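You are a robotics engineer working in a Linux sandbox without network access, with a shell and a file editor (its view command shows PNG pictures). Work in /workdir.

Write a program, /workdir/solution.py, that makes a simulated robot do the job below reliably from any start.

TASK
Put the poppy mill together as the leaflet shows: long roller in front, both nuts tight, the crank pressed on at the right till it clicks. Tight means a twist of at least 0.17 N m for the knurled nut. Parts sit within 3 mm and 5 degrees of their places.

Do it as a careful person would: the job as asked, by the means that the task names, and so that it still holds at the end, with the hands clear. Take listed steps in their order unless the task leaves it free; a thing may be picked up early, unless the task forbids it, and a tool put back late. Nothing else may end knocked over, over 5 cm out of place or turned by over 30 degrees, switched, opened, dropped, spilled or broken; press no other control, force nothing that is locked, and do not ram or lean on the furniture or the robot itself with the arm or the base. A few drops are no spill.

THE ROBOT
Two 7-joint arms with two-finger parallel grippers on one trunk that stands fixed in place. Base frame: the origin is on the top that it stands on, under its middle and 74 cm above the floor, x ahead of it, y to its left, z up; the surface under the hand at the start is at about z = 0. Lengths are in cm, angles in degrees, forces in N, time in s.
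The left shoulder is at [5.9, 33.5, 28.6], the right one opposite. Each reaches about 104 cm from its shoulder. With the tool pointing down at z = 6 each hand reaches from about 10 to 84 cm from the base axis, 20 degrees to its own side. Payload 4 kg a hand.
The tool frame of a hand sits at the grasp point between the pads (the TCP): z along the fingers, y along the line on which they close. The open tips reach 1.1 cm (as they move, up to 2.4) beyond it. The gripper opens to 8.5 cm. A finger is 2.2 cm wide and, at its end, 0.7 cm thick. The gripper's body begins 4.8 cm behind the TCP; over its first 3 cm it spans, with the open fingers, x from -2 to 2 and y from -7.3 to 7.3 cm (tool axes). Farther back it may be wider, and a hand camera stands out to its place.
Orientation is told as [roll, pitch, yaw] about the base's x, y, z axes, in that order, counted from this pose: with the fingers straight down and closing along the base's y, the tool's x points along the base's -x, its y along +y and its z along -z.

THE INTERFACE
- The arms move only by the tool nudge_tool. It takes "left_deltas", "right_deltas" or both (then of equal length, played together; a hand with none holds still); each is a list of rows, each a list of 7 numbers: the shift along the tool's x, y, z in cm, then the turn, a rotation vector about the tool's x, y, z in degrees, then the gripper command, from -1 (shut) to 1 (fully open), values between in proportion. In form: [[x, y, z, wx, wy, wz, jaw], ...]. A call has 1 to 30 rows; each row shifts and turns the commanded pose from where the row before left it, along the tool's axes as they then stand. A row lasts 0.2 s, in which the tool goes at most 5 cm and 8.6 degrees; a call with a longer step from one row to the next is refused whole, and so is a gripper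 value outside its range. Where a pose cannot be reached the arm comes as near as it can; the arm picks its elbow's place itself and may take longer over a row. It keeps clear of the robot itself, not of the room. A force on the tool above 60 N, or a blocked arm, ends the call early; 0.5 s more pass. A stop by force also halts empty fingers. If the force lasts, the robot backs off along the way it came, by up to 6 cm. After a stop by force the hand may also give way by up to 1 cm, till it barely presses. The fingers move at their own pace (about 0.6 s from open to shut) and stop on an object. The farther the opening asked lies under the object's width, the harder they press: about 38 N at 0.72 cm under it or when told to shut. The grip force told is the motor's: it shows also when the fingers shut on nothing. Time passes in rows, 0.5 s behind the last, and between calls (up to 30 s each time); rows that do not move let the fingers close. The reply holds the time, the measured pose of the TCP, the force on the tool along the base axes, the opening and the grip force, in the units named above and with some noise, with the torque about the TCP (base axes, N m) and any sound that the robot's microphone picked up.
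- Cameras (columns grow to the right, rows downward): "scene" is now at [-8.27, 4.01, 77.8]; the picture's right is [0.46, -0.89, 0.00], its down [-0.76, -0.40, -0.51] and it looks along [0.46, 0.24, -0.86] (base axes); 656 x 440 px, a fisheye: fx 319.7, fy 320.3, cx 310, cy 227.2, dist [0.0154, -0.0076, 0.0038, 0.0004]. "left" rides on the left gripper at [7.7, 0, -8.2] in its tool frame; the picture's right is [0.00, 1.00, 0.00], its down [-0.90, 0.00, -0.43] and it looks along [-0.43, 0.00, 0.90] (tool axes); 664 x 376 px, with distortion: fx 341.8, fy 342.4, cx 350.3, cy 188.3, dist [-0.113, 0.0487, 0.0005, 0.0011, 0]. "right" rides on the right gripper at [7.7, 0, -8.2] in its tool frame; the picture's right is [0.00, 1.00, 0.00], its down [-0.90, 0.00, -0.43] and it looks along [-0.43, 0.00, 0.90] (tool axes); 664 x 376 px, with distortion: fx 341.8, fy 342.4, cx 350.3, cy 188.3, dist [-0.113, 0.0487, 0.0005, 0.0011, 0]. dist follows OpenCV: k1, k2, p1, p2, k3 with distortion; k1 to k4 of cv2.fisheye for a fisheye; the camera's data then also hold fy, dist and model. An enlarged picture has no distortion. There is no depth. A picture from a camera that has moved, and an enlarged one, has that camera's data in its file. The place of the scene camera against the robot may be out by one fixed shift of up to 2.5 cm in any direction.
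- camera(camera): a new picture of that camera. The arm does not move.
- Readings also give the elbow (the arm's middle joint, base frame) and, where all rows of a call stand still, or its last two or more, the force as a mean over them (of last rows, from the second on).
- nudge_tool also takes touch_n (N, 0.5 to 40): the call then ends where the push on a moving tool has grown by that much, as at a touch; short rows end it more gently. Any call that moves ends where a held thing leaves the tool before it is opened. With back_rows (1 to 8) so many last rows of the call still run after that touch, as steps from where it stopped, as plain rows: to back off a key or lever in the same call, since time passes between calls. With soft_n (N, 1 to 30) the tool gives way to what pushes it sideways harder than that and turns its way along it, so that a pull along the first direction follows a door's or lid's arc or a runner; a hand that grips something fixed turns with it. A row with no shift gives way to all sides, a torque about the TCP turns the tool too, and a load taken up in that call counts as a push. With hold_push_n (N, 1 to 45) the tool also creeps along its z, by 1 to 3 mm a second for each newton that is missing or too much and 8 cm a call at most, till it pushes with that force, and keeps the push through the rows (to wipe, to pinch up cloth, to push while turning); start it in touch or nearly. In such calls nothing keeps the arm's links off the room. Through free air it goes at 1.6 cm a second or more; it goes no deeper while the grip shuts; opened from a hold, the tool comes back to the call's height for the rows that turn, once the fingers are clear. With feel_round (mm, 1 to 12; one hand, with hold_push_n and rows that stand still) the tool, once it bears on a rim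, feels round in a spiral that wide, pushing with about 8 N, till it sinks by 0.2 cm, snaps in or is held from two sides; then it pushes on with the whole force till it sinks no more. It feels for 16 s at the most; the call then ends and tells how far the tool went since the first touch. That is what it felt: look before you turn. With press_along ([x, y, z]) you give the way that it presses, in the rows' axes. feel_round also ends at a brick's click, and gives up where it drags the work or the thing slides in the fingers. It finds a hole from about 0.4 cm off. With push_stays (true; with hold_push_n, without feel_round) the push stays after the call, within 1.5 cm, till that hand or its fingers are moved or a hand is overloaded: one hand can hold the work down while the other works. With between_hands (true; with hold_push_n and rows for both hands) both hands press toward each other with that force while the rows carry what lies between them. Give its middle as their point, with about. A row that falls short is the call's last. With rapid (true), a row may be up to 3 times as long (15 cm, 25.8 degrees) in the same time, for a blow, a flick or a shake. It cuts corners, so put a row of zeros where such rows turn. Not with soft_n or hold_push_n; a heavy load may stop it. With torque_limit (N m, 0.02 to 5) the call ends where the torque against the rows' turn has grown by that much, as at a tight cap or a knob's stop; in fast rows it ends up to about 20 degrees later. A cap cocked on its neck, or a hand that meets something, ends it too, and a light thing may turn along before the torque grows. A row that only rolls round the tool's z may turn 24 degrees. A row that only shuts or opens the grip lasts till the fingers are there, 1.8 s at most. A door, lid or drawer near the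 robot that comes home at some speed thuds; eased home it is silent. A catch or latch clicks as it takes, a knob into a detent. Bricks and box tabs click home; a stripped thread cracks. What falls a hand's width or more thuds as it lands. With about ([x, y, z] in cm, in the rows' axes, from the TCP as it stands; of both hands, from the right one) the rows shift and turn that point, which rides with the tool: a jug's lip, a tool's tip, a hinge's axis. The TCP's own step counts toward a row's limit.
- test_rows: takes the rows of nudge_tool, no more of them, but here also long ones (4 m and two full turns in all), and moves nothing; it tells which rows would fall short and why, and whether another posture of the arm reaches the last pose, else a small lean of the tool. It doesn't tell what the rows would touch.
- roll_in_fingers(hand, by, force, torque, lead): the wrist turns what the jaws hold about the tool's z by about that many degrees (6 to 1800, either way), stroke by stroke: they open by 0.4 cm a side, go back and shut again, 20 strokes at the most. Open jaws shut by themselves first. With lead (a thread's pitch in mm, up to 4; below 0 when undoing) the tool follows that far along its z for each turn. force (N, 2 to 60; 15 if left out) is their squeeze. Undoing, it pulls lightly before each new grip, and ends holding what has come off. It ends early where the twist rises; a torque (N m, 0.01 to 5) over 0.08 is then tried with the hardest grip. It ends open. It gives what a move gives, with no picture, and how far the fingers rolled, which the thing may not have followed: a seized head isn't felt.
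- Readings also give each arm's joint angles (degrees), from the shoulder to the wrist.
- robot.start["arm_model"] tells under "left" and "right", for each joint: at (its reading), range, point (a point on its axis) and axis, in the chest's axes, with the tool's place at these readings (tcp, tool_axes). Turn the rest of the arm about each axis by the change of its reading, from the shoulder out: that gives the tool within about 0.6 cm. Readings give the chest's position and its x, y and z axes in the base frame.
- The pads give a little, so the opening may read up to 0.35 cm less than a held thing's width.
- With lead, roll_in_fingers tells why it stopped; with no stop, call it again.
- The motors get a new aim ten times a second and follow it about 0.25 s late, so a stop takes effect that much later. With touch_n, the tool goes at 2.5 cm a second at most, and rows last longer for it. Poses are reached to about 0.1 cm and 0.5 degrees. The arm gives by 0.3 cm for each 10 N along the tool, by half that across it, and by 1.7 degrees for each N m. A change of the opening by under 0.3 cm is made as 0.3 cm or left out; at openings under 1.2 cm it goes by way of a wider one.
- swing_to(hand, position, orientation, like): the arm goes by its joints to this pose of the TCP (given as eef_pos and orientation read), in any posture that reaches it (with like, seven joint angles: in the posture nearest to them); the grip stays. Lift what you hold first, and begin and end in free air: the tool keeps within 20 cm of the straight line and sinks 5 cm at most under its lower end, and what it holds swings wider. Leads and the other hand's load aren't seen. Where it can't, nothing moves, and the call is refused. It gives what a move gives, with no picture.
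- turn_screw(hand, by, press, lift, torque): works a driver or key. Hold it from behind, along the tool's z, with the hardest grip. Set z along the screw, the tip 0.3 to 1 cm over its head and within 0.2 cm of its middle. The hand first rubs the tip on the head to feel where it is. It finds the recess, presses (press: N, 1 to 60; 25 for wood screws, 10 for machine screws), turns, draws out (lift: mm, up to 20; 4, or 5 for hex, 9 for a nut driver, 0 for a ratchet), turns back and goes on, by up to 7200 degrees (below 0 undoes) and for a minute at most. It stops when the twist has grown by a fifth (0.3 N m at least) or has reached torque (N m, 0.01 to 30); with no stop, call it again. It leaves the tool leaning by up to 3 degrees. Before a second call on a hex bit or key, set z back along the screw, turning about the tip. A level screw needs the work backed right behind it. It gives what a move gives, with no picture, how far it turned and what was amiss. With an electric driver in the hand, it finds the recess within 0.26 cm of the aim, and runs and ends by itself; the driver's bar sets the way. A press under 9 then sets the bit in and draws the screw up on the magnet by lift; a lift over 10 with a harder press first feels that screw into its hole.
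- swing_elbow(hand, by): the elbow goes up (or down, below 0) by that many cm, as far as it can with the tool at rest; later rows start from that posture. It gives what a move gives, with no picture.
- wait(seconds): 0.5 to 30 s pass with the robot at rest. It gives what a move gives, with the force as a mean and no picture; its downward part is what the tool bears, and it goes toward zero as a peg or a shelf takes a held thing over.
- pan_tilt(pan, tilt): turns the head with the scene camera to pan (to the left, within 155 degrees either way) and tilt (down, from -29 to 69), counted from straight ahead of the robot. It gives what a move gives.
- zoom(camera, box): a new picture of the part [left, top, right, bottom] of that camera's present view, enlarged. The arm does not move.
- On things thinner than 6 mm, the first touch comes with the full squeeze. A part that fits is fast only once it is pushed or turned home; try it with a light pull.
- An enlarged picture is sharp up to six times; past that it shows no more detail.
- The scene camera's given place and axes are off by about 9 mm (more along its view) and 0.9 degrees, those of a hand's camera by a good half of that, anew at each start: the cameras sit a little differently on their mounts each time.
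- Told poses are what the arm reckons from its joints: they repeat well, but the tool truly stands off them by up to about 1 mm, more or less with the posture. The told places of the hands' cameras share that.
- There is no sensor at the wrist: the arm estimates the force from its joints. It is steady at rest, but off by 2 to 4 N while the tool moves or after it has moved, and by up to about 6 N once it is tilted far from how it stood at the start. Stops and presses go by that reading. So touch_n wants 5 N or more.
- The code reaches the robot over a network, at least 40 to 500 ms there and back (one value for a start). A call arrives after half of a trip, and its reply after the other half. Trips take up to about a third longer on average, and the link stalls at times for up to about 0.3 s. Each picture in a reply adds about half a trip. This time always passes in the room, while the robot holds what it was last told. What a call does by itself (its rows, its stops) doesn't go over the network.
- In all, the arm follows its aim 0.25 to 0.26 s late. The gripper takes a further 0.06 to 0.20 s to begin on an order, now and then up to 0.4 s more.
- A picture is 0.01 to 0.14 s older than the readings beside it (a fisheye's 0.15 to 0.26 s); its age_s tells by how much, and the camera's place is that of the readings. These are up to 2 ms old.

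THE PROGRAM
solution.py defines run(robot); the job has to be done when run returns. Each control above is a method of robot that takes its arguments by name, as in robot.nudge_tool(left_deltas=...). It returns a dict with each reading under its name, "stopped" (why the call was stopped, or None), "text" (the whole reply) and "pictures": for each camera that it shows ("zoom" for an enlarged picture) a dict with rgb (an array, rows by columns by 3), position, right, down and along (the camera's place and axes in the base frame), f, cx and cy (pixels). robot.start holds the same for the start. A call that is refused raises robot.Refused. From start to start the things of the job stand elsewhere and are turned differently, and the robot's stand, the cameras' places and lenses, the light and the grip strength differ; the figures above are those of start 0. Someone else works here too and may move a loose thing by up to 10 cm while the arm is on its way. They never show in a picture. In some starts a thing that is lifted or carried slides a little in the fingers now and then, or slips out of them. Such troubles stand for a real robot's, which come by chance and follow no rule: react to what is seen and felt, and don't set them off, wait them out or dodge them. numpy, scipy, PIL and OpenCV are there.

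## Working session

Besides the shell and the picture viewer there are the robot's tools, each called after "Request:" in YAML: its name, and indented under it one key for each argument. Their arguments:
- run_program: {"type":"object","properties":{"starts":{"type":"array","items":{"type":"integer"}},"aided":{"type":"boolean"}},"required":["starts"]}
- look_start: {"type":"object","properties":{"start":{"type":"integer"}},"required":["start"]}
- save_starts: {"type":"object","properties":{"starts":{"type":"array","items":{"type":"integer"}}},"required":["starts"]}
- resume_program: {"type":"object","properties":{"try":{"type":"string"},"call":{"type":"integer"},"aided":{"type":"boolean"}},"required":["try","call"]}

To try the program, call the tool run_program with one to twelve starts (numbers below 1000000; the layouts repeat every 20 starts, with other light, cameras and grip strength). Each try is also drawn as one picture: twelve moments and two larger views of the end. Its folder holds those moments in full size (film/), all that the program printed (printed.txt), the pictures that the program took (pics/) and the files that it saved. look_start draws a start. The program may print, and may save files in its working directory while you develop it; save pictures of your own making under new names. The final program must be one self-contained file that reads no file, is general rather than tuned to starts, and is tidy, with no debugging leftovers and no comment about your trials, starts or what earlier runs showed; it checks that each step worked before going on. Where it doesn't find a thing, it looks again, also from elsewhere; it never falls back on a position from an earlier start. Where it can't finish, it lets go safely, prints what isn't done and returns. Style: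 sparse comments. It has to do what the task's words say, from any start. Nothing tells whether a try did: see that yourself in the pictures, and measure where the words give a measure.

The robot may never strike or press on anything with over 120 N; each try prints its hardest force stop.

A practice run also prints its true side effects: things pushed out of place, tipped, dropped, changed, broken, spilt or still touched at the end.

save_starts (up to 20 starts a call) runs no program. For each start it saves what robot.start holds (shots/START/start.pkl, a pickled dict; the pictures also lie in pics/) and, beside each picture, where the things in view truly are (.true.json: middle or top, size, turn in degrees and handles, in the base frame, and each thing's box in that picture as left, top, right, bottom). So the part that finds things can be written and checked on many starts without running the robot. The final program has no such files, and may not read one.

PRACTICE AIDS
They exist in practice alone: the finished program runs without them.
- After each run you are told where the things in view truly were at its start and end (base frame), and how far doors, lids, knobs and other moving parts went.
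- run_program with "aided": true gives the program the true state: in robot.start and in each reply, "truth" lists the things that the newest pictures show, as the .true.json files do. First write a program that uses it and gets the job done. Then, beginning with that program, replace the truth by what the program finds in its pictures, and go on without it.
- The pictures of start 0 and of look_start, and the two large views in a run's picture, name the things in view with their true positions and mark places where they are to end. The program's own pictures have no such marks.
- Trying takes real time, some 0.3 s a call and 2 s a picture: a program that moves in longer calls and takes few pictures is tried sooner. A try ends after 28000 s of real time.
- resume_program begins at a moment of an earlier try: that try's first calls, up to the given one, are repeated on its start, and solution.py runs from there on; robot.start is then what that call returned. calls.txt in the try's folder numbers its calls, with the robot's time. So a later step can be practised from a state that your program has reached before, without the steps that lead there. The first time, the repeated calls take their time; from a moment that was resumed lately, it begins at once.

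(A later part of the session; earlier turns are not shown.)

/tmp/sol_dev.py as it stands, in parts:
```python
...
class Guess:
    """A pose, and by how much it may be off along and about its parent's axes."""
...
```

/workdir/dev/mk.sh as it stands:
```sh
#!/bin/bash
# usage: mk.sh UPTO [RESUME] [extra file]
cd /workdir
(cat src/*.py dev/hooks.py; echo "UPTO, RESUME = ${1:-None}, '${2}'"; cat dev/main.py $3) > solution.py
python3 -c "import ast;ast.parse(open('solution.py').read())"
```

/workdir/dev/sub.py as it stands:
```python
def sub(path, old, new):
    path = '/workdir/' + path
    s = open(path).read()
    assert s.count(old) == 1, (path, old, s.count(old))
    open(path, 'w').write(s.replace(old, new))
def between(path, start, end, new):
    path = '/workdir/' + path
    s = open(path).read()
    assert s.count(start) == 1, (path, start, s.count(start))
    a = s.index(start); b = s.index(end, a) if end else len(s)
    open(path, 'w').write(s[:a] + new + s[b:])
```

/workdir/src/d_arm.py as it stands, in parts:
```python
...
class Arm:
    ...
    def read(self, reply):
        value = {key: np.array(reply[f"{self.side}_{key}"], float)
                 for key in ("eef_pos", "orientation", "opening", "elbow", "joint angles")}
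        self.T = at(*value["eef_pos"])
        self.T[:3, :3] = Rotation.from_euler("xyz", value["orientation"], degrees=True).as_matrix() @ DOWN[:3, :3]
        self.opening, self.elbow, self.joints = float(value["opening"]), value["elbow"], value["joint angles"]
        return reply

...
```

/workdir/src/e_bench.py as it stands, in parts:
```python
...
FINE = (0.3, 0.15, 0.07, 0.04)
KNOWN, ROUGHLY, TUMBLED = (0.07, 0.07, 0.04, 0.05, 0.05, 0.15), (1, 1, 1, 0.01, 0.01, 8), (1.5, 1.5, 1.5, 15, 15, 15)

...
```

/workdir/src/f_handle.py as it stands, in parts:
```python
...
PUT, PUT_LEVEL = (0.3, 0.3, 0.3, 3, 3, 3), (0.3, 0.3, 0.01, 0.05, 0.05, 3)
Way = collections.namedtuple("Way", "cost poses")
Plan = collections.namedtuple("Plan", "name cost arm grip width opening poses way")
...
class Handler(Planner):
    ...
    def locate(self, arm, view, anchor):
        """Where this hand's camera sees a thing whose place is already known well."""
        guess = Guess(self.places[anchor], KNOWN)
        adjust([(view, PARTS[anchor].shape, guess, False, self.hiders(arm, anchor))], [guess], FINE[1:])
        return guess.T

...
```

```bash
cd /workdir; cat src/g_job.py src/h_run.py; cat dev/hooks.py dev/main.py
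```

```text
# ---------------------------------------------------------------- the leaflet's steps

def scuttle_ways():
    return [Way(lift / 8 + (15 - start) / 2, [at(x, 0, FLOOR + z) for x, z in (
        (-start, lift), (-2, lift), (-2, 0.25), (SCUTTLE_X, 0.25), (SCUTTLE_X, 0))])
        for lift in (0.8, 2.2, 3.7) for start in (15, 13.5)]


def crank_pose(swing, y=CRANK_SEAT):
    return at(-SLOT_X, -y, AXLE_Z) @ rot_y(90 + swing) @ rot_x(90)


def crank_ways():
    return [Way(abs(swing) / 60, [crank_pose(swing, AXLE_END + 1.2), crank_pose(swing)]) for swing in range(-90, 91, 15)]


def lowering(title, names, place, height, short_by=(0,), anchor="body"):
    return Step(title, names, anchor, place, lowered(place, height, short_by))


Step = collections.namedtuple("Step", "title names anchor place ways")
SIDES = (("left", STUD_Y), ("right", -STUD_Y))
ASIDES = ((0, 0), (0, 0), (0, 0.11), (0, -0.11), (0.11, 0), (-0.11, 0), (0.06, 0.22), (-0.06, -0.22))
STEPS = [
    Step("scuttle", ["scuttle"], "body", at(SCUTTLE_X, 0, FLOOR), scuttle_ways()),
    lowering("long roller", ["long roller"], at(-SLOT_X, 0, AXLE_Z), 5.2),
    lowering("short roller", ["short roller"], at(SLOT_X, 0, AXLE_Z), 5.2, (0, 0.3, 0.6, 1, 1.5, 2, 2.6)),
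    *[lowering(f"{side} keeper", ["keeper 1", "keeper 2"], at(0, y, KEEPER_Z), 6.5) for side, y in SIDES],
    *[Step(f"{side} nut", ["nut 1", "nut 2"], "body", at(0, y, NUT_Z), lowered(at(0, y, STUD_TOP - 0.1), 1.2))
      for side, y in SIDES],
    Step("crank", ["crank"], "body", crank_pose(0), crank_ways()),
    lowering("hopper", ["hopper"], at(z=LEDGE_Z), 4.5),
    lowering("cover", ["cover"], at(z=HOPPER_TOP - COVER_LIP), 4, anchor="hopper"),
]


def misplacement(name, T, place):
    """By how many cm and degrees a part is off its place; a round one may have any turn about its axis."""
    off = inv(place) @ T
    if "roller" in name or "nut" in name or name == "crank":
        k = 1 if "roller" in name else 2
        along = abs(off[k, k]) if name == "short roller" else off[k, k]
        return np.linalg.norm(off[:3, 3]), np.degrees(np.arccos(np.clip(along, -1, 1)))
    return np.linalg.norm(off[:3, 3]), min(apart(S, off)[1] for S in PARTS[name].alike)


def in_place(name, T, place):
    distance, angle = misplacement(name, T, place)
    return distance < 0.27 and angle < 4.5


class Job(Handler):
    clicked = False

    def persist(self, title, action, tries):
        """Tries an action, each time with the hands free, till it tells that it has worked."""
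        for _ in range(tries):
            try:
                self.free_hands()
                if action():
                    return
            except (Trouble, self.robot.Refused) as trouble:
                print(f"{title}: {trouble}")
        raise Trouble(f"no success with the {title}")

    def fit(self, step):
        self.persist(step.title, lambda: self.attempt(step), 20)

    def stand_clear(self):
        for arm in self.arms:
            self.park(arm)
        return True

    def finish(self):
        """Leaves the hands empty and clear of the work."""
        with contextlib.suppress(Trouble):
            self.persist("last moves", self.stand_clear, 6)

    def attempt(self, step):
        """Fits a part, or else does what has to come first; tells whether it is in place."""
        if self.missing():
            self.find_again()
        anchor = self.places[step.anchor]
        names = sorted((name for name in step.names if name in self.places and name not in self.fitted),
                       key=lambda name: apart(self.places[name], anchor @ step.place)[0])
        if not names:
            raise Trouble("the part is nowhere to be seen")
        name, found = names[0], inv(anchor) @ self.places[names[0]]
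        distance, angle = misplacement(name, found, step.place)
        if "nut" in name and distance < 0.9 and angle < 6:
            plan = self.choose(name, lowered(self.places[name], 0), True)
            if plan is None or not self.take(plan, lift=False):
                return False
            found = self.tighten(plan.arm, name, step.place)
        elif not in_place(name, found, step.place) or name == "crank" and not self.clicked:
            ways, upright = [Way(way.cost, [anchor @ T for T in way.poses]) for way in step.ways], "nut" in name
            plan = next(filter(None, (self.choose(name, ways, upright) for name in names)), None)
            if plan is None:
                self.make_way(name, ways, upright)
                return False
            if not self.take(plan):
                return False
            name = plan.name
            found = self.put_in(step, name, plan.arm, [inv(anchor) @ T for T in plan.poses])
        if not in_place(name, found, step.place) and (arm := self.look_at(middle_of(name, self.places[name]), 27, self.arms)):
            found = self.check(arm, name, step.anchor, [self.places[name]])
        if not in_place(name, found, step.place):
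            raise Trouble("the {} sits {:.1f} cm and {:.0f} degrees off its place".format(name, *misplacement(name, found, step.place)))
        if name == "crank" and not self.clicked:
            raise Trouble("the crank hasn't clicked")
        self.fitted.append(name)
        return True

    def aim(self, step, arm, poses):
        """Brings the held part to the start of its way in; tells the tool's poses along that way."""
        anchor = self.places[step.anchor]
        self.move(arm, anchor @ poses[0] @ inv(arm.hold))
        view = self.sight(arm, [(anchor @ poses[1])[:3, 3] + 2.5 * np.r_[np.eye(3), -np.eye(3)]])
        seen, room = self.locate(arm, view, step.anchor), self.room(None)
        tools = [seen @ T @ inv(arm.hold) for T in poses]
        gap = min(room.hand_gap(anchor @ inv(seen) @ T, arm.opening) for T in through(tools))
        if gap < 0.02 or not arm.can_follow(through(tools)):
            arm.failed.append(tools[0])
            raise Trouble(f"the {arm.held} has slid in the fingers and has to be taken anew")
        arm.go(tools[0])
        return tools

    def put_in(self, step, name, arm, poses):
        """Takes the held part along its way in and lets go; tells where it then is against the anchor."""
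        if name == "cover":
            # Its play and the hopper's would add up, so it is centred on the body once its lip is in.
            centre = (inv(self.places["hopper"]) @ self.places["body"] @ at(z=LEDGE_Z))[:3, 3] * [1, 1, 0]
            poses = [poses[0], shifted(poses[-1], 0.2 * Z), shifted(poses[-1], centre)]
        insert = self.start_nut if "nut" in name else self.press_on if name == "crank" else self.slide_in
        for aside in ASIDES if insert == self.slide_in else [(0, 0)] * 3:
            tools = self.aim(step, arm, [at(*aside) @ T for T in poses])
            arm.way_out, self.leads[name] = tools[:1], [self.places[step.anchor] @ poses[-1]]
            if insert(arm, tools):
                break
            self.back_out(arm)
        else:
            arm.failed.append(tools[0])
            raise Trouble(f"the {name} doesn't go home")
        if "nut" in name:
            return self.tighten(arm, name, step.place)
        self.let_go(arm)
        if name == "crank":
            self.robot.wait(seconds=4)
            if not self.clicked:
                self.check_crank(arm)
                self.push_home(arm)
            return self.check_crank(arm)
        lands = shifted(poses[-1], Z * (step.place[2, 3] - poses[-1][2, 3]))
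        return self.check(arm, name, step.anchor, [self.places[step.anchor] @ lands])

    def slide_in(self, arm, tools):
        for T in tools[1:-1]:
            if arm.feel(T, 12, 0.15) > 0.3:
                return False
            arm.way_out.append(T)
        return arm.feel(shifted(tools[-1], -0.1 * Z), 12, 0.15) < 0.42

    def start_nut(self, arm, tools):
        """Sets the nut on the stud's end; tells whether it sits there squarely."""
        if np.linalg.norm(arm.hold[:2, 3]) > 0.4 or tilt_of(arm.hold) > 4.5:
            raise Trouble("the nut sits askew in the fingers")
        aimed, short = tools[-1] @ arm.hold, arm.feel(shifted(tools[-1], -0.6 * Z), 6, 0.1)
        for _ in range(2):
            if short > 0.7:
                arm.go(shifted(tools[-1], 0.6 * Z))
                short = arm.feel(shifted(tools[-1], -0.6 * Z), 6, 0.1)
        self.sight(arm)
        off, angle = misplacement("nut", arm.T @ arm.hold, shifted(aimed, (short - 0.6) * Z))
        return 0.3 < short < 0.9 and off < 0.17 and angle < 3

    def tighten(self, arm, name, place):
        """Runs the nut down, looking after every two turns how far it has come."""
        self.places[name], arm.held = arm.T @ arm.hold, None
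        arm.way_out = [shifted(arm.T, 4 * Z)]
        arm.roll(240, TIGHT)
        torque, stops = TIGHT, 0
        for _ in range(9):
            found = self.check(arm, name, "body", [self.places[name]])
            left = found[2, 3] - NUT_Z
            if stops == 2 or not in_place(name, shifted(found, -left * Z), place):
                break
            grasp = apply(self.places[name], (0, 0, 0.35 + tip_reach(2.45)))
            arm.go(at(*grasp) @ rot_z(turn_of(arm.T @ inv(DOWN))[2]) @ DOWN)
            if arm.roll(120 if stops else np.clip(360 * left / PITCH, 360, 720), torque):
                stops += 1
            elif left < 0.05:
                torque = max(0.2, torque - 0.03)
        self.withdraw(arm)
        if stops < 2:
            raise Trouble("the nut doesn't come tight")
        return found

    def press_on(self, arm, tools):
        way = unit(tools[-1][:3, 3] - tools[0][:3, 3])
        if arm.feel(shifted(tools[-1], 0.3 * way), 8, 0.1) > 1.1:
            return False
        self.clicked = arm.press(way, (14, 19, 24))
        arm.hold = inv(arm.T) @ tools[-1] @ arm.hold
        return True

    def check_crank(self, arm):
        outs = (0,) if self.clicked else (0.3, 0.8, 1.3)
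        poses = [crank_pose(swing, CRANK_SEAT + out) for swing in range(-90, 91, 10) for out in outs]
        return self.check(arm, "crank", "body", [self.places["body"] @ T for T in poses])

    def push_home(self, arm):
        """Pushes on the crank's hub with the shut fingers."""
        body, T = self.places["body"], arm.T.copy()
        way = body[:3, 1]
        x, _, z = way @ T[:3, :3]
        T[:3, 3] = apply(body @ crank_pose(0), (0, 0, 2.19)) - T[:3, :3] @ [1.1 * x, 0, tip_reach(SHUT) - 0.8 * (1 - z)]
        arm.set_jaws(SHUT)
        self.move(arm, shifted(T, -2.6 * way))
        arm.way_out = [arm.T]
        if 0.2 < arm.feel(shifted(T, 0.6 * way), 8, 0.1) < 2.3:
            self.clicked = arm.press(way, (20, 26, 32, 38, 44))
        self.back_out(arm)
        self.withdraw(arm)


def run(robot):
    job = Job(robot)
    try:
        job.persist("survey", job.survey, 3)
        for step in STEPS:
            job.fit(step)
    except Exception as error:
        print(f"Stopped: {error!r}")
    job.finish()
    left = [step.title for step in STEPS[len(job.fitted):]]
    print(f"Not fitted: {', '.join(left)}." if left else "The poppy mill is put together.")


# ================= development hooks
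import pickle, time, os
np.set_printoptions(precision=2, suppress=True, linewidth=200)
class Counting:
    def __init__(s, robot, n=0): s._r, s.n, s.start, s.Refused, s.clock = robot, n, robot.start, robot.Refused, 0; s.last=None
    def __getattr__(s, k):
        f = getattr(s._r, k)
        def call(**kw):
            s.n += 1
            r = f(**kw)
            s.clock = r.get('clock', s.clock); s.last = r
            if 'truth' in r: s.truth = r['truth']
            if k == 'test_rows' and any('fall short' in q for q in r): LOG.append((s.n, k, {}, r['text']))
            if k not in ('zoom', 'camera', 'test_rows'):
                LOG.append((s.n, k, {a: b for a, b in kw.items() if 'deltas' not in a}, r['text']))
                st = r.get('stopped') or ''
                if st and 'as much as was asked' not in st and 'torque asked' not in st or r.get('heard'): say('   >', k, st[:110], r.get('heard'))
            return r
        return call
LOG, VIEWS, ROBOT = [], [], [None]
import builtins
def say(*a):
    with open('say.txt', 'a') as f: builtins.print(f'[{ROBOT[0].n} {ROBOT[0].clock:.0f}s]', *a, file=f)
def print(*a):
    say('PRINT', *a); builtins.print(f'[{ROBOT[0].n}]', *a, flush=True)
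def six(T): return np.r_[T[:3, 3], turn_of(T)]
def overlay(view, objs, hiders=()):
    im = np.ascontiguousarray(view.rgb[:, :, ::-1]).copy()
    for k, (sh, T) in enumerate(objs):
        P, _ = view.edge_spots(sh, T, list(hiders), sh.radius / 40)
        for u in view.project(apply(T, P)): im[int(round(u[1])), int(round(u[0]))] = (255, 255, 0)
    return im if view.tool is None else np.ascontiguousarray(im[::-1, ::-1])
_match = match
def match(view, shape, T, others):
    r = _match(view, shape, T, others)
    name = ([n for n, k in KINDS.items() if k.shape is shape] + ['stub'])[0]
    import inspect as _i
    who = _i.stack()[1].function
    if who not in ('find', 'settle', 'find_again'):
        if name == 'crank' and who == 'measure' and r[0] < 0.5: return r
        say('  match', who, name, np.round(r[:2], 2))
        if view.tool is not None:
            cv2.imwrite(f'o{ROBOT[0].n:03d}_{name.replace(" ", "_")}.jpg', overlay(view, [(shape, T)], others))
    return r
_find = find
def find(view, kind, lies, area, others, spread=ON_TABLE):
    r = _find(view, kind, lies, area, others, spread)
    name = [n for n, k in KINDS.items() if k is kind][0]
    say('  find', view.camera.name, name, round(r[0], 2), None if r[1] is None else six(r[1]))
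    if r[1] is not None and view.tool is not None: cv2.imwrite(f'o{ROBOT[0].n:03d}_find_{name.replace(" ", "_")}.jpg', overlay(view, [(kind.shape, r[1])], others))
    return r
_picture = Arm.picture
def picture(self, points=None):
    v = _picture(self, points)
    VIEWS.append(dict(n=ROBOT[0].n, rgb=cv2.imencode('.png', v.rgb)[1], f=v.f, centre=v.centre, told=v.told, tool=v.tool, fix=self.camera.fix.T.copy(), side=self.side, opening=self.opening, table=v.table, held=self.held, hold=self.hold, places=dict(JOB[0].places)))
    return v
Arm.picture = picture
JOB = [None]
_head = Bench.head_view
def head_view(self):
    v = _head(self)
    VIEWS.append(dict(n=ROBOT[0].n, rgb=cv2.imencode('.png', v.rgb)[1], f=v.f, centre=v.centre, told=v.told, tool=None, fix=self.head.fix.T.copy(), side='scene', table=v.table, places=dict(self.places), arms=[(a.T, a.elbow, a.opening) for a in self.arms]))
    return v
Bench.head_view = head_view
_look_round = Bench.look_round
def look_round(self, point, *skip):
    self._looks = _look_round(self, point, *skip); say('  looks', len(self._looks), 'at', point)
    return self._looks
Bench.look_round = look_round
_cand = Bench.candidates
def candidates(self, looks, name, point):
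    fallen = name in self.handled
    t0 = time.process_time(); r = _cand(self, looks, name, point); top = sorted(r, key=lambda f: -f[0])
    shown = []
    for f in top:
        if len(shown) < 3 and all(max(apart(f[3], g[3])) > 8 for g in shown): shown.append(f); say('  cand', name, fallen, np.round(f[:3], 2), six(f[3]), f'{time.process_time() - t0:.1f}s')
    if top: cv2.imwrite(f'o{ROBOT[0].n:03d}_seek{int(fallen)}.jpg', np.hstack([overlay(v, [(PARTS[name].shape, top[0][3])], h) for v, h in looks]))
    return r
Bench.candidates = candidates
def finish_logs():
    with open('log.txt', 'w') as f:
        for n, k, kw, t in LOG: f.write(f'--- {n} {k} {kw}\n{t}\n')
    import resource; say('MEM', resource.getrusage(resource.RUSAGE_SELF).ru_maxrss >> 10, 'CPU', round(time.process_time()))
    pickle.dump(VIEWS, open('views.pkl', 'wb'))
import traceback
_persist = Job.persist
def persist(self, *a):
    try: return _persist(self, *a)
    except Trouble: raise
    except Exception: print(traceback.format_exc()); raise
Job.persist = persist


def _wrap(cls, name, before=None, after=None):
    f = getattr(cls, name)
    def g(self, *a, **k):
        t0 = time.process_time()
        if before: before(self, *a, **k)
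        r = f(self, *a, **k)
        if after: after(self, r, time.process_time() - t0, *a, **k)
        return r
    setattr(cls, name, g)
def _plan(self, p, dt, name, *a, **k):
    if 'here' in k: return
    name = p.name if p else name
    if p is None: say('choose', name, 'NONE', k, f'{dt:.1f}s'); return
    A, B = self.places[name] @ p.grip if name in self.places else p.arm.T, p.poses[-1] @ p.grip
    say('choose', name, p.arm.side, 'w', p.width, 'open', p.opening, 'pick', A[:3, 3], f'tilt {tilt_of(A):.0f} roll {p.arm.posture(A)[2]:.0f} play {p.arm.posture(A)[3]:.0f}',
        'put', B[:3, 3], f'tilt {tilt_of(B):.0f} roll {p.arm.posture(B)[2]:.0f} play {p.arm.posture(B)[3]:.0f}', f'{dt:.1f}s')
_wrap(Planner, 'choose', after=_plan)
_wrap(Arm, 'feel', after=lambda s, r, dt, T, *a, **k: say('  feel short', round(r, 2), 'err', six(inv(T) @ s.T), 'F', ROBOT[0].last[s.side + '_ft_force']))
_wrap(Arm, 'set_jaws', after=lambda s, r, dt, o: say('  jaws', o, s.opening, 'F', ROBOT[0].last[s.side + '_ft_force']))
_wrap(Handler, 'sight', before=lambda s, arm, *a: setattr(s, '_h', arm.hold), after=lambda s, r, dt, arm, *a: say('  sight hold', (arm.hold - s._h)[:3, 3], turn_of(arm.hold @ inv(s._h))))
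_wrap(Handler, 'locate', after=lambda s, r, dt, arm, view, anchor: (match(view, PARTS[anchor].shape, r, s.hiders(arm, anchor)), say('  anchor', six(inv(s.places[anchor]) @ r))))
_wrap(Handler, 'check', after=lambda s, r, dt, arm, name, *a: say('CHECK', name, six(r)))
_wrap(Handler, 'make_way', before=lambda s, name, *a: say('MAKE WAY', name))
_wrap(Job, 'attempt', before=lambda s, step: snapshot(s))
_wrap(Job, 'slide_in', after=lambda s, r, dt, arm, t: r or print('caught', arm.held))
_wrap(Arm, 'straighten', before=lambda s: setattr(s, '_e', s.joints), after=lambda s, r, dt: s._e is s.joints or say('  straighten', s.side, s._e, s.joints))
_wrap(Bench, 'find_again', before=lambda s: say('FIND AGAIN'))
_wrap(Arm, 'roll', after=lambda s, r, dt, by, tq: say('  roll', round(by), tq, r, ROBOT[0].last.get('fingers rolled'), 'z', s.T[2, 3]))
_wrap(Arm, 'press', before=lambda s, *a: setattr(s, '_t', s.T), after=lambda s, r, dt, way, f: print('PRESS', r, LOG[-2][2]['hold_push_n'], np.round(LOG[-2][2]['press_along'], 1), 'went', round(way @ (s.T - s._t)[:3, 3], 2)))
_wrap(Bench, 'inspect', before=lambda s, arm, n: setattr(s, '_p', s.places[n]), after=lambda s, r, dt, arm, n: say('  inspect', n, six(s.places[n]), 'moved', np.round(apart(s._p, s.places[n]), 2)))
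_wrap(Bench, 'travel', after=lambda s, r, dt, arm, goal: say('  travel', arm.side, r, goal[:3, 3], 'err', six(inv(goal) @ arm.T), 'elbow off', round(float(np.linalg.norm(arm.elbow - arm.posture(arm.T)[0]))), [round(v) for v in ROBOT[0].last.get(arm.side + '_joint angles', [])[:3]], f'{dt:.1f}s'))
def snapshot(job):
    arms = [{k: v for k, v in a.__dict__.items() if k != 'robot'} for a in job.arms]
    flat = lambda c: dict(T=c.fix.T, table=c.table)
    for a in arms: a['camera'] = flat(a['camera'])
    d = {k: v for k, v in job.__dict__.items() if k not in ('robot', 'arms', 'head', 'trunk') and k[0] != '_'}
    pickle.dump((d, arms, flat(job.head)), open(f'state{ROBOT[0].n}.pkl', 'wb'))
def restore(robot, path):
    d, arms, head = pickle.load(open(path, 'rb'))
    start0 = pickle.load(open(os.path.dirname(path) + '/start.pkl', 'rb'))
    now, robot.start = robot.start, start0
    job = Job(robot); job.__dict__.update(d); pickle.dump(start0, open('start.pkl', 'wb'))
    job.head.fix.T, job.head.table = head['T'], head['table']
    for a, s in zip(job.arms, arms):
        c = s.pop('camera'); a.__dict__.update(s); a.camera.fix.T, a.camera.table = c['T'], c['table']
    return job
_run = run
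def run(robot):
    ROBOT[0] = robot = Counting(robot, int(RESUME.split('state')[-1][:-4]) if RESUME else 0)
    try:
        if RESUME:
            job = JOB[0] = restore(robot, '/workdir/runs/' + RESUME)
            try:
                for step in STEPS[len(job.fitted):UPTO]: job.fit(step)
                print('END')
            except Trouble as e: print('TROUBLE', e)
            job.finish()
        else:
            pickle.dump(dict(robot.start), open('start.pkl', 'wb'))
            del STEPS[len(STEPS) if UPTO is None else UPTO:]
            _run(robot)
        snapshot(JOB[0])
    finally: finish_logs()
_wrap(Job, '__init__', before=lambda s, r: JOB.__setitem__(0, s))
_wrap(Job, 'fit', before=lambda s, step: say('==== STEP', step.title))
_wrap(Handler, 'lay_down', before=lambda s, p: print('LAY', p.name, p.poses[-1][:2, 3].round(), [k for k, L in enumerate(PARTS[p.name].on_table) if np.allclose(L[2], p.way.poses[-1][2])]))
_wrap(Arm, 'raise_elbow', before=lambda s: setattr(s, '_e', s.joints), after=lambda s, r, dt: r and say('  raise elbow', s.side, s._e, s.joints))
_mis = misplacement
def misplacement(name, T, place):
    r = _mis(name, T, place)
    if name == 'nut': say('  NUT SET', (inv(place) @ T)[:3, 3], np.round(r, 2))
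    return r
```

```bash
cd /workdir; python3 - <<'EOF'
exec(open('dev/sub.py').read())
sub('src/e_bench.py', "KNOWN, ROUGHLY, TUMBLED = (0.07, 0.07, 0.04, 0.05, 0.05, 0.15), (1, 1, 1, 0.01, 0.01, 8), (1.5, 1.5, 1.5, 15, 15, 15)",
 "ROUGHLY, TUMBLED = (1, 1, 1, 0.01, 0.01, 8), (1.5, 1.5, 1.5, 15, 15, 15)")
sub('src/f_handle.py', "Way = collections.namedtuple(", 'ANCHORS = {"body": (0.07, 0.07, 0.04, 0.05, 0.05, 0.15), "hopper": (0.15, 0.15, 0.03, 0.05, 0.05, 1)}\nWay = collections.namedtuple(')
sub('src/f_handle.py', "Guess(self.places[anchor], KNOWN)", "Guess(self.places[anchor], ANCHORS[anchor])")
EOF
dev/mk.sh None; cat src/*.py > /tmp/clean.py; python3 -c "
import ast;ast.parse(open('/tmp/clean.py').read())"; ls runs | tail -5; df -h /workdir | tail -1
```

```text
043_start510
043_start511
043_start512
043_start514
044_start511
/dev/vda        252G   11G   71G  13% /
```

Request:
run_program:
  starts: [516,517,518,519,531,530,535]

```text
start 516: the program ran to its end; ended at 1077 s after 404 calls; force stops 0; side effects: none; picture: runs/045_start516/film.png
truly, at the start (base frame, cm): meal scuttle middle [15.5, 1.7, 2.5], turned 135.0 degrees; long roller middle [24.3, -21.1, 2.8], turned -35.0 degrees; short roller middle [19.2, -15.8, 2.8], turned -35.0 degrees; axle keeper middle [16.3, 15.1, 1.6], turned 97.0 degrees; axle keeper middle [32.6, 39.0, 1.6], turned -15.0 degrees; seed hopper middle [23.2, 29.4, 4.3], turned -88.0 degrees; hopper cover middle [41.2, -25.8, 1.8], turned -75.0 degrees; knurled nut middle [38.2, 20.1, 0.8], turned -177.0 degrees; knurled nut middle [22.1, 38.0, 0.8], turned 167.0 degrees; mill crank middle [24.8, -35.0, 1.1], turned 11.0 degrees; roller rest middle [22.2, -17.9, 1.6], turned -125.0 degrees
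truly, at the end (base frame, cm): meal scuttle middle [33.3, 0.0, 3.7], turned -90.0 degrees; long roller middle [33.0, -1.3, 9.6], turned 0.0 degrees; short roller middle [36.7, -0.1, 9.6], turned -180.0 degrees; axle keeper middle [34.7, 5.6, 11.8], turned 90.0 degrees; axle keeper middle [34.8, -5.7, 11.8], turned -90.0 degrees; seed hopper middle [34.8, 0.0, 15.9], turned -90.0 degrees; hopper cover middle [34.9, 0.0, 21.2], turned -90.0 degrees; knurled nut middle [34.8, 5.7, 14.2], turned 175.0 degrees; knurled nut middle [34.8, -5.7, 14.2], turned 87.0 degrees; mill crank middle [32.6, -10.2, 6.3], turned 180.0 degrees
[157] right keeper: the keeper 1 slipped out of the fingers
[246] LAY nut 2 [48. 28.] [0]
[321] PRESS False 24 [-1.  0. -0.] went -0.01
[332] PRESS True 26 [-1.  0. -0.] went 0.12
[367] cover: the fingers didn't close on the cover
[404] The poppy mill is put together.

start 517: the program ran to its end; ended at 982 s after 322 calls; force stops 0; side effects: none; picture: runs/045_start517/film.png
truly, at the start (base frame, cm): meal scuttle middle [34.6, 4.8, 2.5], turned 98.0 degrees; long roller middle [41.0, -28.6, 2.8], turned 22.0 degrees; short roller middle [33.8, -30.0, 2.8], turned 22.0 degrees; axle keeper middle [42.7, 23.3, 1.6], turned 156.0 degrees; axle keeper middle [31.9, 25.3, 1.6], turned 99.0 degrees; seed hopper middle [19.4, -8.2, 4.3], turned -99.0 degrees; hopper cover middle [58.4, -2.8, 1.8], turned 105.0 degrees; knurled nut middle [34.1, 17.5, 0.8], turned -118.0 degrees; knurled nut middle [31.3, 33.4, 0.8], turned 89.0 degrees; mill crank middle [24.1, -43.6, 1.1], turned -3.0 degrees; roller rest middle [37.3, -28.6, 1.6], turned -68.0 degrees
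truly, at the end (base frame, cm): meal scuttle middle [38.3, -10.1, 3.7], turned -90.0 degrees; long roller middle [38.0, -11.3, 9.6], turned 180.0 degrees; short roller middle [41.7, -10.0, 9.6], turned -180.0 degrees; axle keeper middle [39.8, -4.2, 11.8], turned 90.0 degrees; axle keeper middle [39.7, -15.7, 11.8], turned 90.0 degrees; seed hopper middle [39.7, -10.0, 15.9], turned -90.0 degrees; hopper cover middle [39.7, -9.9, 21.2], turned 90.0 degrees; knurled nut middle [39.8, -4.3, 14.2], turned -136.0 degrees; knurled nut middle [39.8, -15.7, 14.2], turned 43.0 degrees; mill crank middle [39.8, -20.2, 6.9], turned 0.0 degrees
[59] LAY hopper [52. 40.] [0]
[270] PRESS True 24 [-0.9  0.   0.5] went 0.18
[322] The poppy mill is put together.

start 518: the program ran to its end; ended at 1142 s after 472 calls; force stops 0; side effects: none; picture: runs/045_start518/film.png
truly, at the start (base frame, cm): meal scuttle middle [11.1, 13.4, 2.5], turned -96.0 degrees; long roller middle [26.2, -28.7, 2.8], turned 25.0 degrees; short roller middle [19.1, -30.5, 2.8], turned 25.0 degrees; axle keeper middle [30.8, 23.1, 1.6], turned -169.0 degrees; axle keeper middle [32.1, 9.7, 1.6], turned -97.0 degrees; seed hopper middle [46.5, -2.2, 4.3], turned -20.0 degrees; hopper cover middle [10.8, -12.2, 1.8], turned -112.0 degrees; knurled nut middle [25.5, 15.7, 0.8], turned 162.0 degrees; knurled nut middle [24.3, 20.8, 0.8], turned -53.0 degrees; leaflet middle [49.7, -40.7, 13.3], turned -87.0 degrees; roller rest middle [22.4, -28.9, 1.6], turned -65.0 degrees
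truly, at the end (base frame, cm): meal scuttle middle [28.3, -10.1, 3.7], turned -90.0 degrees; long roller middle [27.9, -11.3, 9.6], turned 0.0 degrees; short roller middle [31.6, -10.0, 9.6], turned 0.0 degrees; axle keeper middle [29.8, -15.7, 11.8], turned 90.0 degrees; axle keeper middle [29.9, -4.3, 11.8], turned -90.0 degrees; seed hopper middle [29.9, -10.0, 15.9], turned -90.0 degrees; hopper cover middle [29.9, -10.0, 21.2], turned -90.0 degrees; knurled nut middle [29.8, -4.3, 14.2], turned 147.0 degrees; knurled nut middle [29.8, -15.7, 14.2], turned -106.0 degrees; mill crank middle [28.0, -20.2, 6.3], turned 0.0 degrees; leaflet middle [49.7, -40.7, 13.3], turned -87.0 degrees
[67] LAY scuttle [47. 17.] [0]
[232] LAY nut 2 [46. 18.] [0]
[289] LAY crank [43. 21.] [0]
[334] crank: the crank doesn't go home
[338] LAY crank [42. 17.] [0]
[376] PRESS False 24 [1. 0. 0.] went 0.09
[388] PRESS True 32 [ 1. -0.  0.] went 0.14
[401] hopper: the hopper slipped out of the fingers
[439] caught hopper
[472] The poppy mill is put together.

start 519: the program ran to its end; ended at 1006 s after 392 calls; force stops 0; side effects: none; picture: runs/045_start519/film.png
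truly, at the start (base frame, cm): meal scuttle middle [25.3, 40.1, 2.5], turned 99.0 degrees; long roller middle [15.9, -20.0, 2.8], turned 9.0 degrees; short roller middle [8.6, -19.6, 2.8], turned 9.0 degrees; axle keeper middle [23.3, 6.3, 1.6], turned -149.0 degrees; axle keeper middle [56.9, 11.5, 1.6], turned -172.0 degrees; seed hopper middle [12.4, 15.2, 4.3], turned 83.0 degrees; hopper cover middle [32.4, -23.5, 1.8], turned -22.0 degrees; knurled nut middle [44.3, 13.0, 0.8], turned -54.0 degrees; knurled nut middle [30.5, 16.9, 0.8], turned -58.0 degrees; mill crank middle [18.1, -39.7, 2.9], turned 174.0 degrees
truly, at the end (base frame, cm): meal scuttle middle [33.3, -5.0, 3.7], turned -90.0 degrees; long roller middle [33.0, -6.3, 9.6], turned 0.0 degrees; short roller middle [36.6, -5.0, 9.6], turned 180.0 degrees; axle keeper middle [34.8, 0.7, 11.8], turned -90.0 degrees; axle keeper middle [34.7, -10.7, 11.8], turned 90.0 degrees; seed hopper middle [34.8, -4.9, 15.9], turned 90.0 degrees; hopper cover middle [34.8, -5.0, 21.2], turned -90.0 degrees; knurled nut middle [34.8, 0.7, 14.2], turned -73.0 degrees; knurled nut middle [34.8, -10.7, 14.2], turned -78.0 degrees; mill crank middle [33.1, -15.2, 6.3], turned 0.0 degrees
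[80] scuttle: the scuttle sits 0.2 cm and 5 degrees off its place
[95] scuttle: the scuttle has slid in the fingers and has to be taken anew
[99] LAY scuttle [ 34. -55.] [0]
[318] PRESS True 14 [ 0.7 -0.   0.7] went 0.12
[370] cover: the cover sits 0.7 cm and 6 degrees off its place
[392] The poppy mill is put together.

start 531: the program ran to its end; ended at 1103 s after 451 calls; force stops 0; side effects: none; picture: runs/045_start531/film.png
truly, at the start (base frame, cm): meal scuttle middle [50.3, -12.3, 2.5], turned 149.0 degrees; long roller middle [68.8, -14.8, 2.8], turned 108.0 degrees; short roller middle [69.7, -22.0, 2.8], turned 108.0 degrees; axle keeper middle [27.5, -16.0, 1.6], turned 59.0 degrees; axle keeper middle [39.9, 0.5, 1.6], turned 47.0 degrees; seed hopper middle [28.0, 12.1, 4.3], turned -169.0 degrees; hopper cover middle [75.7, 7.9, 1.8], turned -139.0 degrees; knurled nut middle [26.1, -5.1, 0.8], turned 123.0 degrees; knurled nut middle [21.4, -8.8, 0.8], turned 85.0 degrees; mill crank middle [79.9, -9.7, 2.9], turned -83.0 degrees; roller rest middle [68.6, -18.6, 1.6], turned 18.0 degrees
truly, at the end (base frame, cm): meal scuttle middle [55.0, 3.3, 3.7], turned 0.0 degrees; long roller middle [56.3, 2.9, 9.6], turned -90.0 degrees; short roller middle [55.0, 6.6, 9.6], turned 90.0 degrees; axle keeper middle [60.7, 4.8, 11.8], turned 180.0 degrees; axle keeper middle [49.4, 4.8, 11.8], turned 0.0 degrees; seed hopper middle [55.0, 4.8, 15.9], turned -180.0 degrees; hopper cover middle [55.1, 4.8, 21.2], turned 179.0 degrees; knurled nut middle [49.3, 4.8, 14.2], turned 153.0 degrees; knurled nut middle [60.7, 4.8, 14.2], turned 126.0 degrees; mill crank middle [65.2, 2.9, 6.3], turned -92.0 degrees
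[61] scuttle: the scuttle slipped out of the fingers
[89] LAY scuttle [ 44. -21.] [2]
[107] LAY scuttle [ 45. -23.] [0]
[175] short roller: the short roller slipped out of the fingers
[343] LAY crank [ 49. -22.] [2]
[363] LAY crank [24. -9.] [0]
[395] PRESS True 14 [-1. -0.  0.] went 0.13
[451] The poppy mill is put together.

start 530: the program ran to its end; ended at 909 s after 338 calls; force stops 0; side effects: none; picture: runs/045_start530/film.png
truly, at the start (base frame, cm): meal scuttle middle [24.0, -2.1, 2.5], turned -98.0 degrees; long roller middle [22.1, -25.6, 2.8], turned -11.0 degrees; short roller middle [15.3, -22.9, 2.8], turned -11.0 degrees; axle keeper middle [25.2, 13.1, 1.6], turned -35.0 degrees; axle keeper middle [33.7, 18.8, 1.6], turned 160.0 degrees; seed hopper middle [56.2, 8.7, 4.3], turned -110.0 degrees; hopper cover middle [37.6, -28.4, 1.8], turned 169.0 degrees; knurled nut middle [39.5, 10.2, 0.8], turned 119.0 degrees; knurled nut middle [27.7, 24.1, 0.8], turned -65.0 degrees; mill crank middle [37.7, -48.0, 2.9], turned -153.0 degrees; roller rest middle [18.9, -23.6, 1.6], turned -101.0 degrees; leaflet middle [64.3, -43.5, 13.3], turned -85.0 degrees
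truly, at the end (base frame, cm): meal scuttle middle [38.3, -10.0, 3.7], turned -90.0 degrees; long roller middle [38.0, -11.3, 9.6], turned 0.0 degrees; short roller middle [41.7, -10.1, 9.6], turned 0.0 degrees; axle keeper middle [39.8, -4.3, 11.8], turned -90.0 degrees; axle keeper middle [39.7, -15.7, 11.8], turned 90.0 degrees; seed hopper middle [39.7, -10.0, 15.9], turned -90.0 degrees; hopper cover middle [39.7, -10.1, 21.2], turned -90.0 degrees; knurled nut middle [39.8, -4.3, 14.2], turned 97.0 degrees; mill crank middle [37.9, -20.2, 6.3], turned 180.0 degrees
[250] PRESS False 24 [-0.2  0.   1. ] went 0.94
[261] PRESS True 26 [-0.2  0.   1. ] went 0.15
[283] caught hopper
[290] caught hopper
[318] caught cover
[325] caught cover
[338] The poppy mill is put together.

start 535: the program ran to its end; ended at 943 s after 344 calls; force stops 0; side effects: none; picture: runs/045_start535/film.png
truly, at the start (base frame, cm): meal scuttle middle [16.0, 5.1, 2.5], turned 155.0 degrees; long roller middle [21.4, -23.0, 2.8], turned -13.0 degrees; short roller middle [14.7, -20.0, 2.8], turned -13.0 degrees; axle keeper middle [29.4, 33.1, 1.6], turned -170.0 degrees; axle keeper middle [16.4, 32.9, 1.6], turned 100.0 degrees; seed hopper middle [16.9, 23.6, 4.3], turned 81.0 degrees; hopper cover middle [36.7, -29.4, 1.8], turned -77.0 degrees; knurled nut middle [26.4, 18.3, 0.8], turned 179.0 degrees; knurled nut middle [34.8, 31.2, 0.8], turned 47.0 degrees; mill crank middle [16.5, -36.3, 2.9], turned 178.0 degrees; leaflet middle [56.4, -26.6, 13.3], turned -92.0 degrees; roller rest middle [18.3, -20.8, 1.6], turned -103.0 degrees
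truly, at the end (base frame, cm): meal scuttle middle [28.3, 0.1, 3.7], turned -90.0 degrees; long roller middle [27.9, -1.3, 9.6], turned 0.0 degrees; short roller middle [31.6, 0.0, 9.6], turned -180.0 degrees; axle keeper middle [29.8, 5.6, 11.8], turned 90.0 degrees; axle keeper middle [29.8, -5.7, 11.8], turned -90.0 degrees; seed hopper middle [29.9, 0.1, 15.9], turned 90.0 degrees; hopper cover middle [29.8, 0.1, 21.2], turned -90.0 degrees; knurled nut middle [29.8, 5.7, 14.2], turned 164.0 degrees; knurled nut middle [29.8, -5.7, 14.2], turned -5.0 degrees; mill crank middle [27.9, -10.2, 6.3], turned 178.0 degrees
[151] LAY hopper [12. 14.] [0]
[170] LAY keeper 1 [48. 26.] [0]
[296] PRESS True 14 [0.7 0.  0.7] went 0.17
[344] The poppy mill is put together.
```

View /workdir/runs/045_start530/film.png

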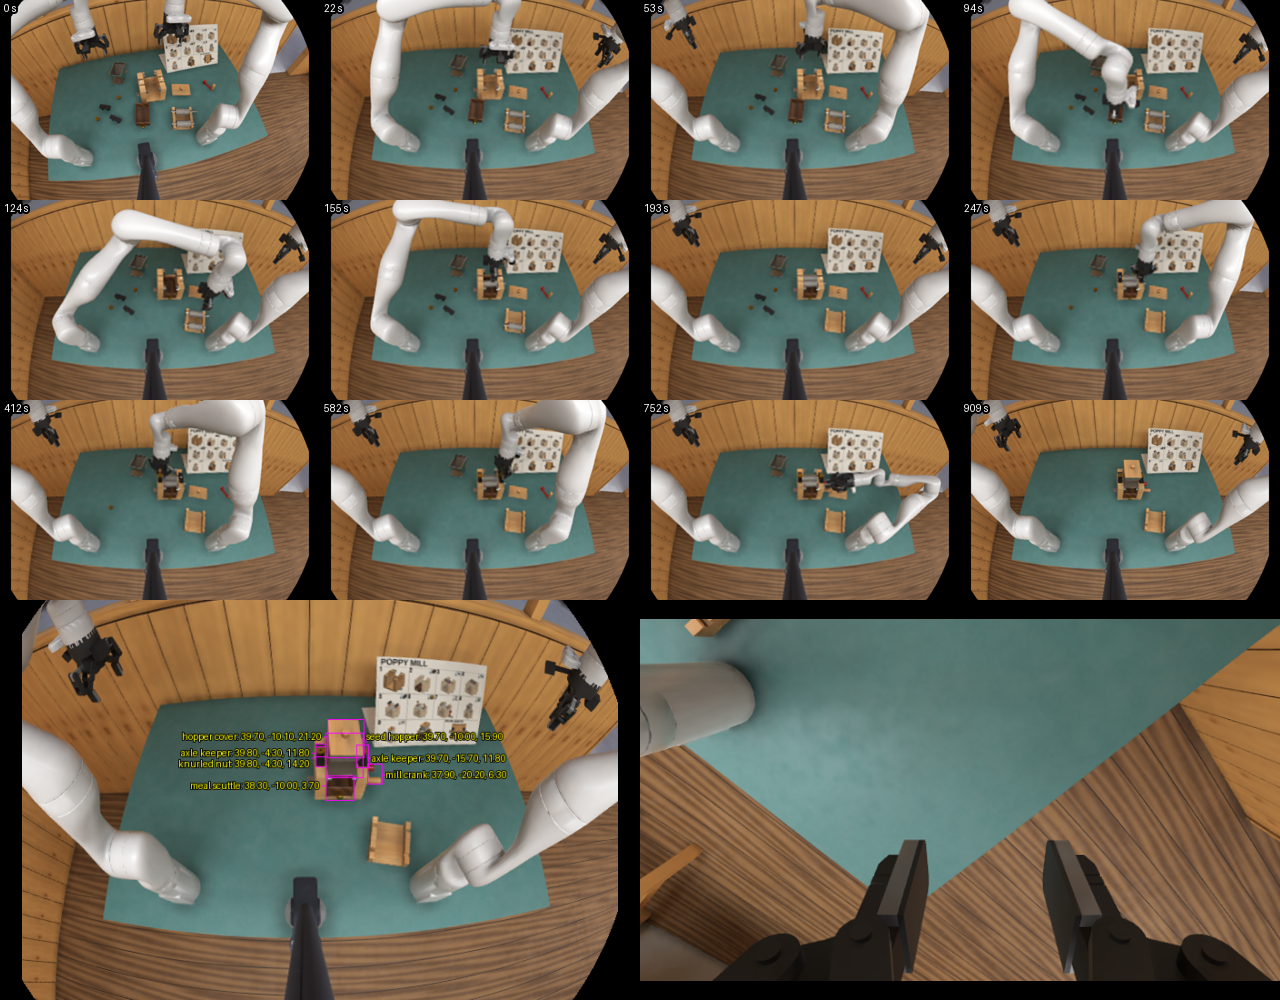

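```bash
cd /workdir; grep -c -i "touch.*wall\|wall" runs/045_start531/log.txt; grep -h "^\[.*>" runs/045_*/say.txt | cut -c1-170 | sed 's/^\[[^]]*\]//' | sort | uniq -c | sort -rn | head -20; grep -n "raise elbow" runs/045_*/say.txt | head; sed -n '/STEP hopper/,$p' runs/045_start530/say.txt | cut -c1-190
```

```text
0
     12    match <genexpr> body [0.83 1.  ]
     11    match <genexpr> body [0.85 1.  ]
      9    match <genexpr> body [0.82 1.  ]
      7     > nudge_tool  snap
      6    match <genexpr> body [0.84 1.  ]
      4    match <lambda> body [0.85 0.35]
      4    match <genexpr> body [0.81 1.  ]
      3    match <lambda> hopper [0. 0.]
      3    match <lambda> body [0.86 0.24]
      3    match <lambda> body [0.85 0.33]
      3    match <lambda> body [0.82 0.24]
      3    match <genexpr> stub [0.23 1.  ]
      3    match <genexpr> stub [0.21 1.  ]
      3    match <genexpr> stub [0.19 1.  ]
      3    match <genexpr> stub [0.16 1.  ]
      3    match <genexpr> stub [0.13 1.  ]
      3    match <genexpr> stub [0.1 1. ]
      3    match <genexpr> body [0.87 1.  ]
      3    match <genexpr> body [0.86 1.  ]
      2    match <lambda> body [0.91 0.24]
runs/045_start518/say.txt:136:[124 207s]   raise elbow left [ 33.4  41.4 -50.6  89.4  33.8  65.9  -0.7] [ 49.9  33.3 -20.3  90.   12.6  59.4  16.8]
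[264 785s] ==== STEP hopper
[264 785s] choose hopper left w 7.8 open 8.5 pick [56.21  8.79  7.56] tilt 0 roll 174 play 45 put [39.72 -9.98 19.12] tilt 0 roll 128 play 46 0.6s
[266 792s]   travel right True [ 32.88 -59.85  41.05] err [ 0.08 -0.03  0.08  0.    0.2  -0.13] elbow off 13 [-94, 22, -74] 0.0s
[267 796s]   straighten right [-93.6  21.9 -74.2  76.2  21.3  96.9 -29.3] [-48.1   9.2  -3.6  77.7   0.5  93.1  -8.3]
[269 800s]   travel left True [56.21  8.79 15.56] err [-0.03 -0.08 -0.09  0.2  -0.    0.2 ] elbow off 2 [22, 41, -7] 0.0s
[270 800s]   match inspect hopper [0.85 1.  ]
[270 800s]   inspect hopper [ 56.19   8.67  -0.05  -0.28   0.05 159.98] moved [0.12 0.2 ]
[273 805s]   feel short -0.01 err [-0.09  0.04  0.   -0.1  -0.1   0.08] F [-1.4, 0.8, 2.6]
[274 807s]   jaws 0.0 7.75 F [-0.7, 0.5, 2.4]
[279 815s]   travel left True [39.72 -9.98 23.62] err [-0.03 -0.01 -0.02  0.   -0.1   0.14] elbow off 2 [49, 36, -4] 0.1s
[280 815s]   match measure hopper [0.79 0.96]
[280 815s]   sight hold [ 0.14 -0.02  0.08] [ 0.17 -0.22  0.02]
[280 815s]   match <lambda> body [0.82 0.1 ]
[280 815s]   anchor [ 0.07 -0.02 -0.02  0.   -0.01  0.04]
[283 823s]   feel short 0.66 err [-0.03  0.06 -0.66 -0.33  0.17  0.2 ] F [0.4, -0.3, 0.4]
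[283 823s] PRINT caught hopper
[286 826s]   travel left True [39.55 -9.98 23.7 ] err [ 0.   -0.01  0.03  0.17 -0.42  0.16] elbow off 2 [50, 35, -4] 0.0s
[287 826s]   match measure hopper [0.79 0.96]
[287 826s]   sight hold [-0.02  0.    0.  ] [-0.03 -0.16  0.02]
[287 826s]   match <lambda> body [0.83 0.16]
[287 826s]   anchor [ 0.05  0.01 -0.02 -0.   -0.   -0.01]
[290 834s]   feel short 0.68 err [-0.    0.06 -0.68  0.04 -0.28  0.16] F [2.9, -1.4, 7.7]
[290 834s] PRINT caught hopper
[293 837s]   travel left True [39.54 -9.87 23.7 ] err [ 0.02  0.03  0.15 -0.06  0.02  0.18] elbow off 2 [50, 35, -4] 0.0s
[294 837s]   match measure hopper [0.78 0.96]
[294 837s]   sight hold [-0.33 -0.   -0.03] [ 0.03 -2.96  0.04]
[294 837s]   match <lambda> body [0.84 0.17]
[294 837s]   anchor [ 0.03 -0.01 -0.01  0.    0.   -0.01]
[297 845s]   feel short 0.12 err [ 0.11  0.   -0.11 -0.11 -0.04 -0.28] F [0.7, 1.3, -0.8]
[298 846s]   jaws 8.5 8.51 F [0.9, 1.4, 0.2]
[300 848s]   match measure hopper [0.78 1.  ]
[300 848s]   match measure hopper [0.78 1.  ]
[300 848s]   match <lambda> body [0.8  0.17]
[300 848s]   anchor [ 0.05 -0.01 -0.03  0.    0.    0.01]
[300 848s] CHECK hopper [  -0.05    0.1    11.55    0.26    0.1  -179.75]
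[300 848s] ==== STEP cover
[300 848s] choose cover right w 2.2 open 4.4 pick [ 37.69 -28.52   4.04] tilt 0 roll 169 play 11 put [39.64 -9.9  23.26] tilt 0 roll 94 play 38 1.1s
[302 854s]   travel left True [41.72 46.02 41.05] err [-0.11  0.11 -0.18 -0.1  -0.    0.28] elbow off 2 [0, 9, 24] 0.1s
[304 858s]   travel right True [ 37.69 -28.52  12.04] err [-0.06 -0.09 -0.04 -0.1   0.1  -0.09] elbow off 6 [-13, 21, -26] 0.1s
[305 858s]   match inspect cover [0.86 0.97]
[305 858s]   inspect cover [ 37.49 -28.45  -0.04   0.05  -0.02  78.79] moved [0.21 0.23]
[308 863s]   feel short -0.07 err [ 0.05  0.03  0.07 -0.05  0.2   0.29] F [0.1, -0.1, 0.8]
[309 864s]   jaws 0.0 2.17 F [0.2, -0.3, 0.8]
[314 872s]   travel right True [39.63 -9.9  27.26] err [ 0.03  0.    0.14  0.08  0.13 -0.1 ] elbow off 11 [-4, 24, -55] 0.2s
[315 872s]   match measure cover [0.91 0.76]
[315 872s]   sight hold [-0.34  0.05 -0.02] [-0.96 -8.66 -0.33]
[315 872s]   match <lambda> hopper [0.76 0.43]
[315 872s]   anchor [ 0.02  0.03 -0.   -0.   -0.    0.1 ]
[318 879s]   feel short 0.32 err [ 0.24  0.03 -0.29 -1.01  0.06 -0.67] F [-1.2, -1.2, 10.1]
[318 879s] PRINT caught cover
[321 882s]   travel right True [ 39.78 -10.12  27.25] err [ 0.03  0.01 -0.01 -0.1  -0.13 -0.08] elbow off 13 [-12, 26, -58] 0.0s
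[322 882s]   match measure cover [0.89 0.76]
[322 882s]   sight hold [0.15 0.   0.01] [-0.31  3.57  1.15]
[322 882s]   match <lambda> hopper [0.76 0.22]
[322 882s]   anchor [ 0.05 -0.    0.    0.    0.   -0.56]
[325 889s]   feel short 0.4 err [ 0.12  0.01 -0.39  0.41  0.02  0.18] F [1.2, -0.6, 5.5]
[325 889s] PRINT caught cover
[328 892s]   travel right True [ 39.74 -10.14  27.26] err [ 0.05  0.03 -0.01  0.11  0.42  0.23] elbow off 12 [-8, 26, -56] 0.0s
[329 892s]   match measure cover [0.89 0.76]
[329 892s]   sight hold [ 0.04 -0.06 -0.02] [1.31 0.91 0.36]
[329 892s]   match <lambda> hopper [0.78 0.31]
[329 892s]   anchor [ 0.05 -0.   -0.   -0.01  0.   -0.28]
[332 899s]   feel short -0.03 err [ 0.07  0.03  0.04 -0.12  0.02 -0.18] F [1.5, 0.0, -0.3]
[333 900s]   feel short 0.15 err [-0.02  0.05 -0.21  0.08  0.12 -0.17] F [1.0, 1.5, 2.8]
[334 901s]   jaws 4.17 4.16 F [1.1, 0.4, 0.3]
[336 903s]   match measure cover [0.92 0.96]
[336 903s]   match measure cover [0.92 0.96]
[336 903s]   match <lambda> hopper [0.67 0.28]
[336 903s]   anchor [-0.03  0.05 -0.   -0.   -0.   -0.51]
[336 903s] CHECK cover [ 0.04  0.24  7.72  0.09 -0.3   0.32]
[338 908s]   travel right True [ 32.88 -59.85  41.05] err [ 0.1   0.07  0.07  0.   -0.1   0.25] elbow off 4 [-69, 11, -30] 0.0s
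[338 908s] PRINT The poppy mill is put together.
[338 908s] MEM 325 CPU 47
```

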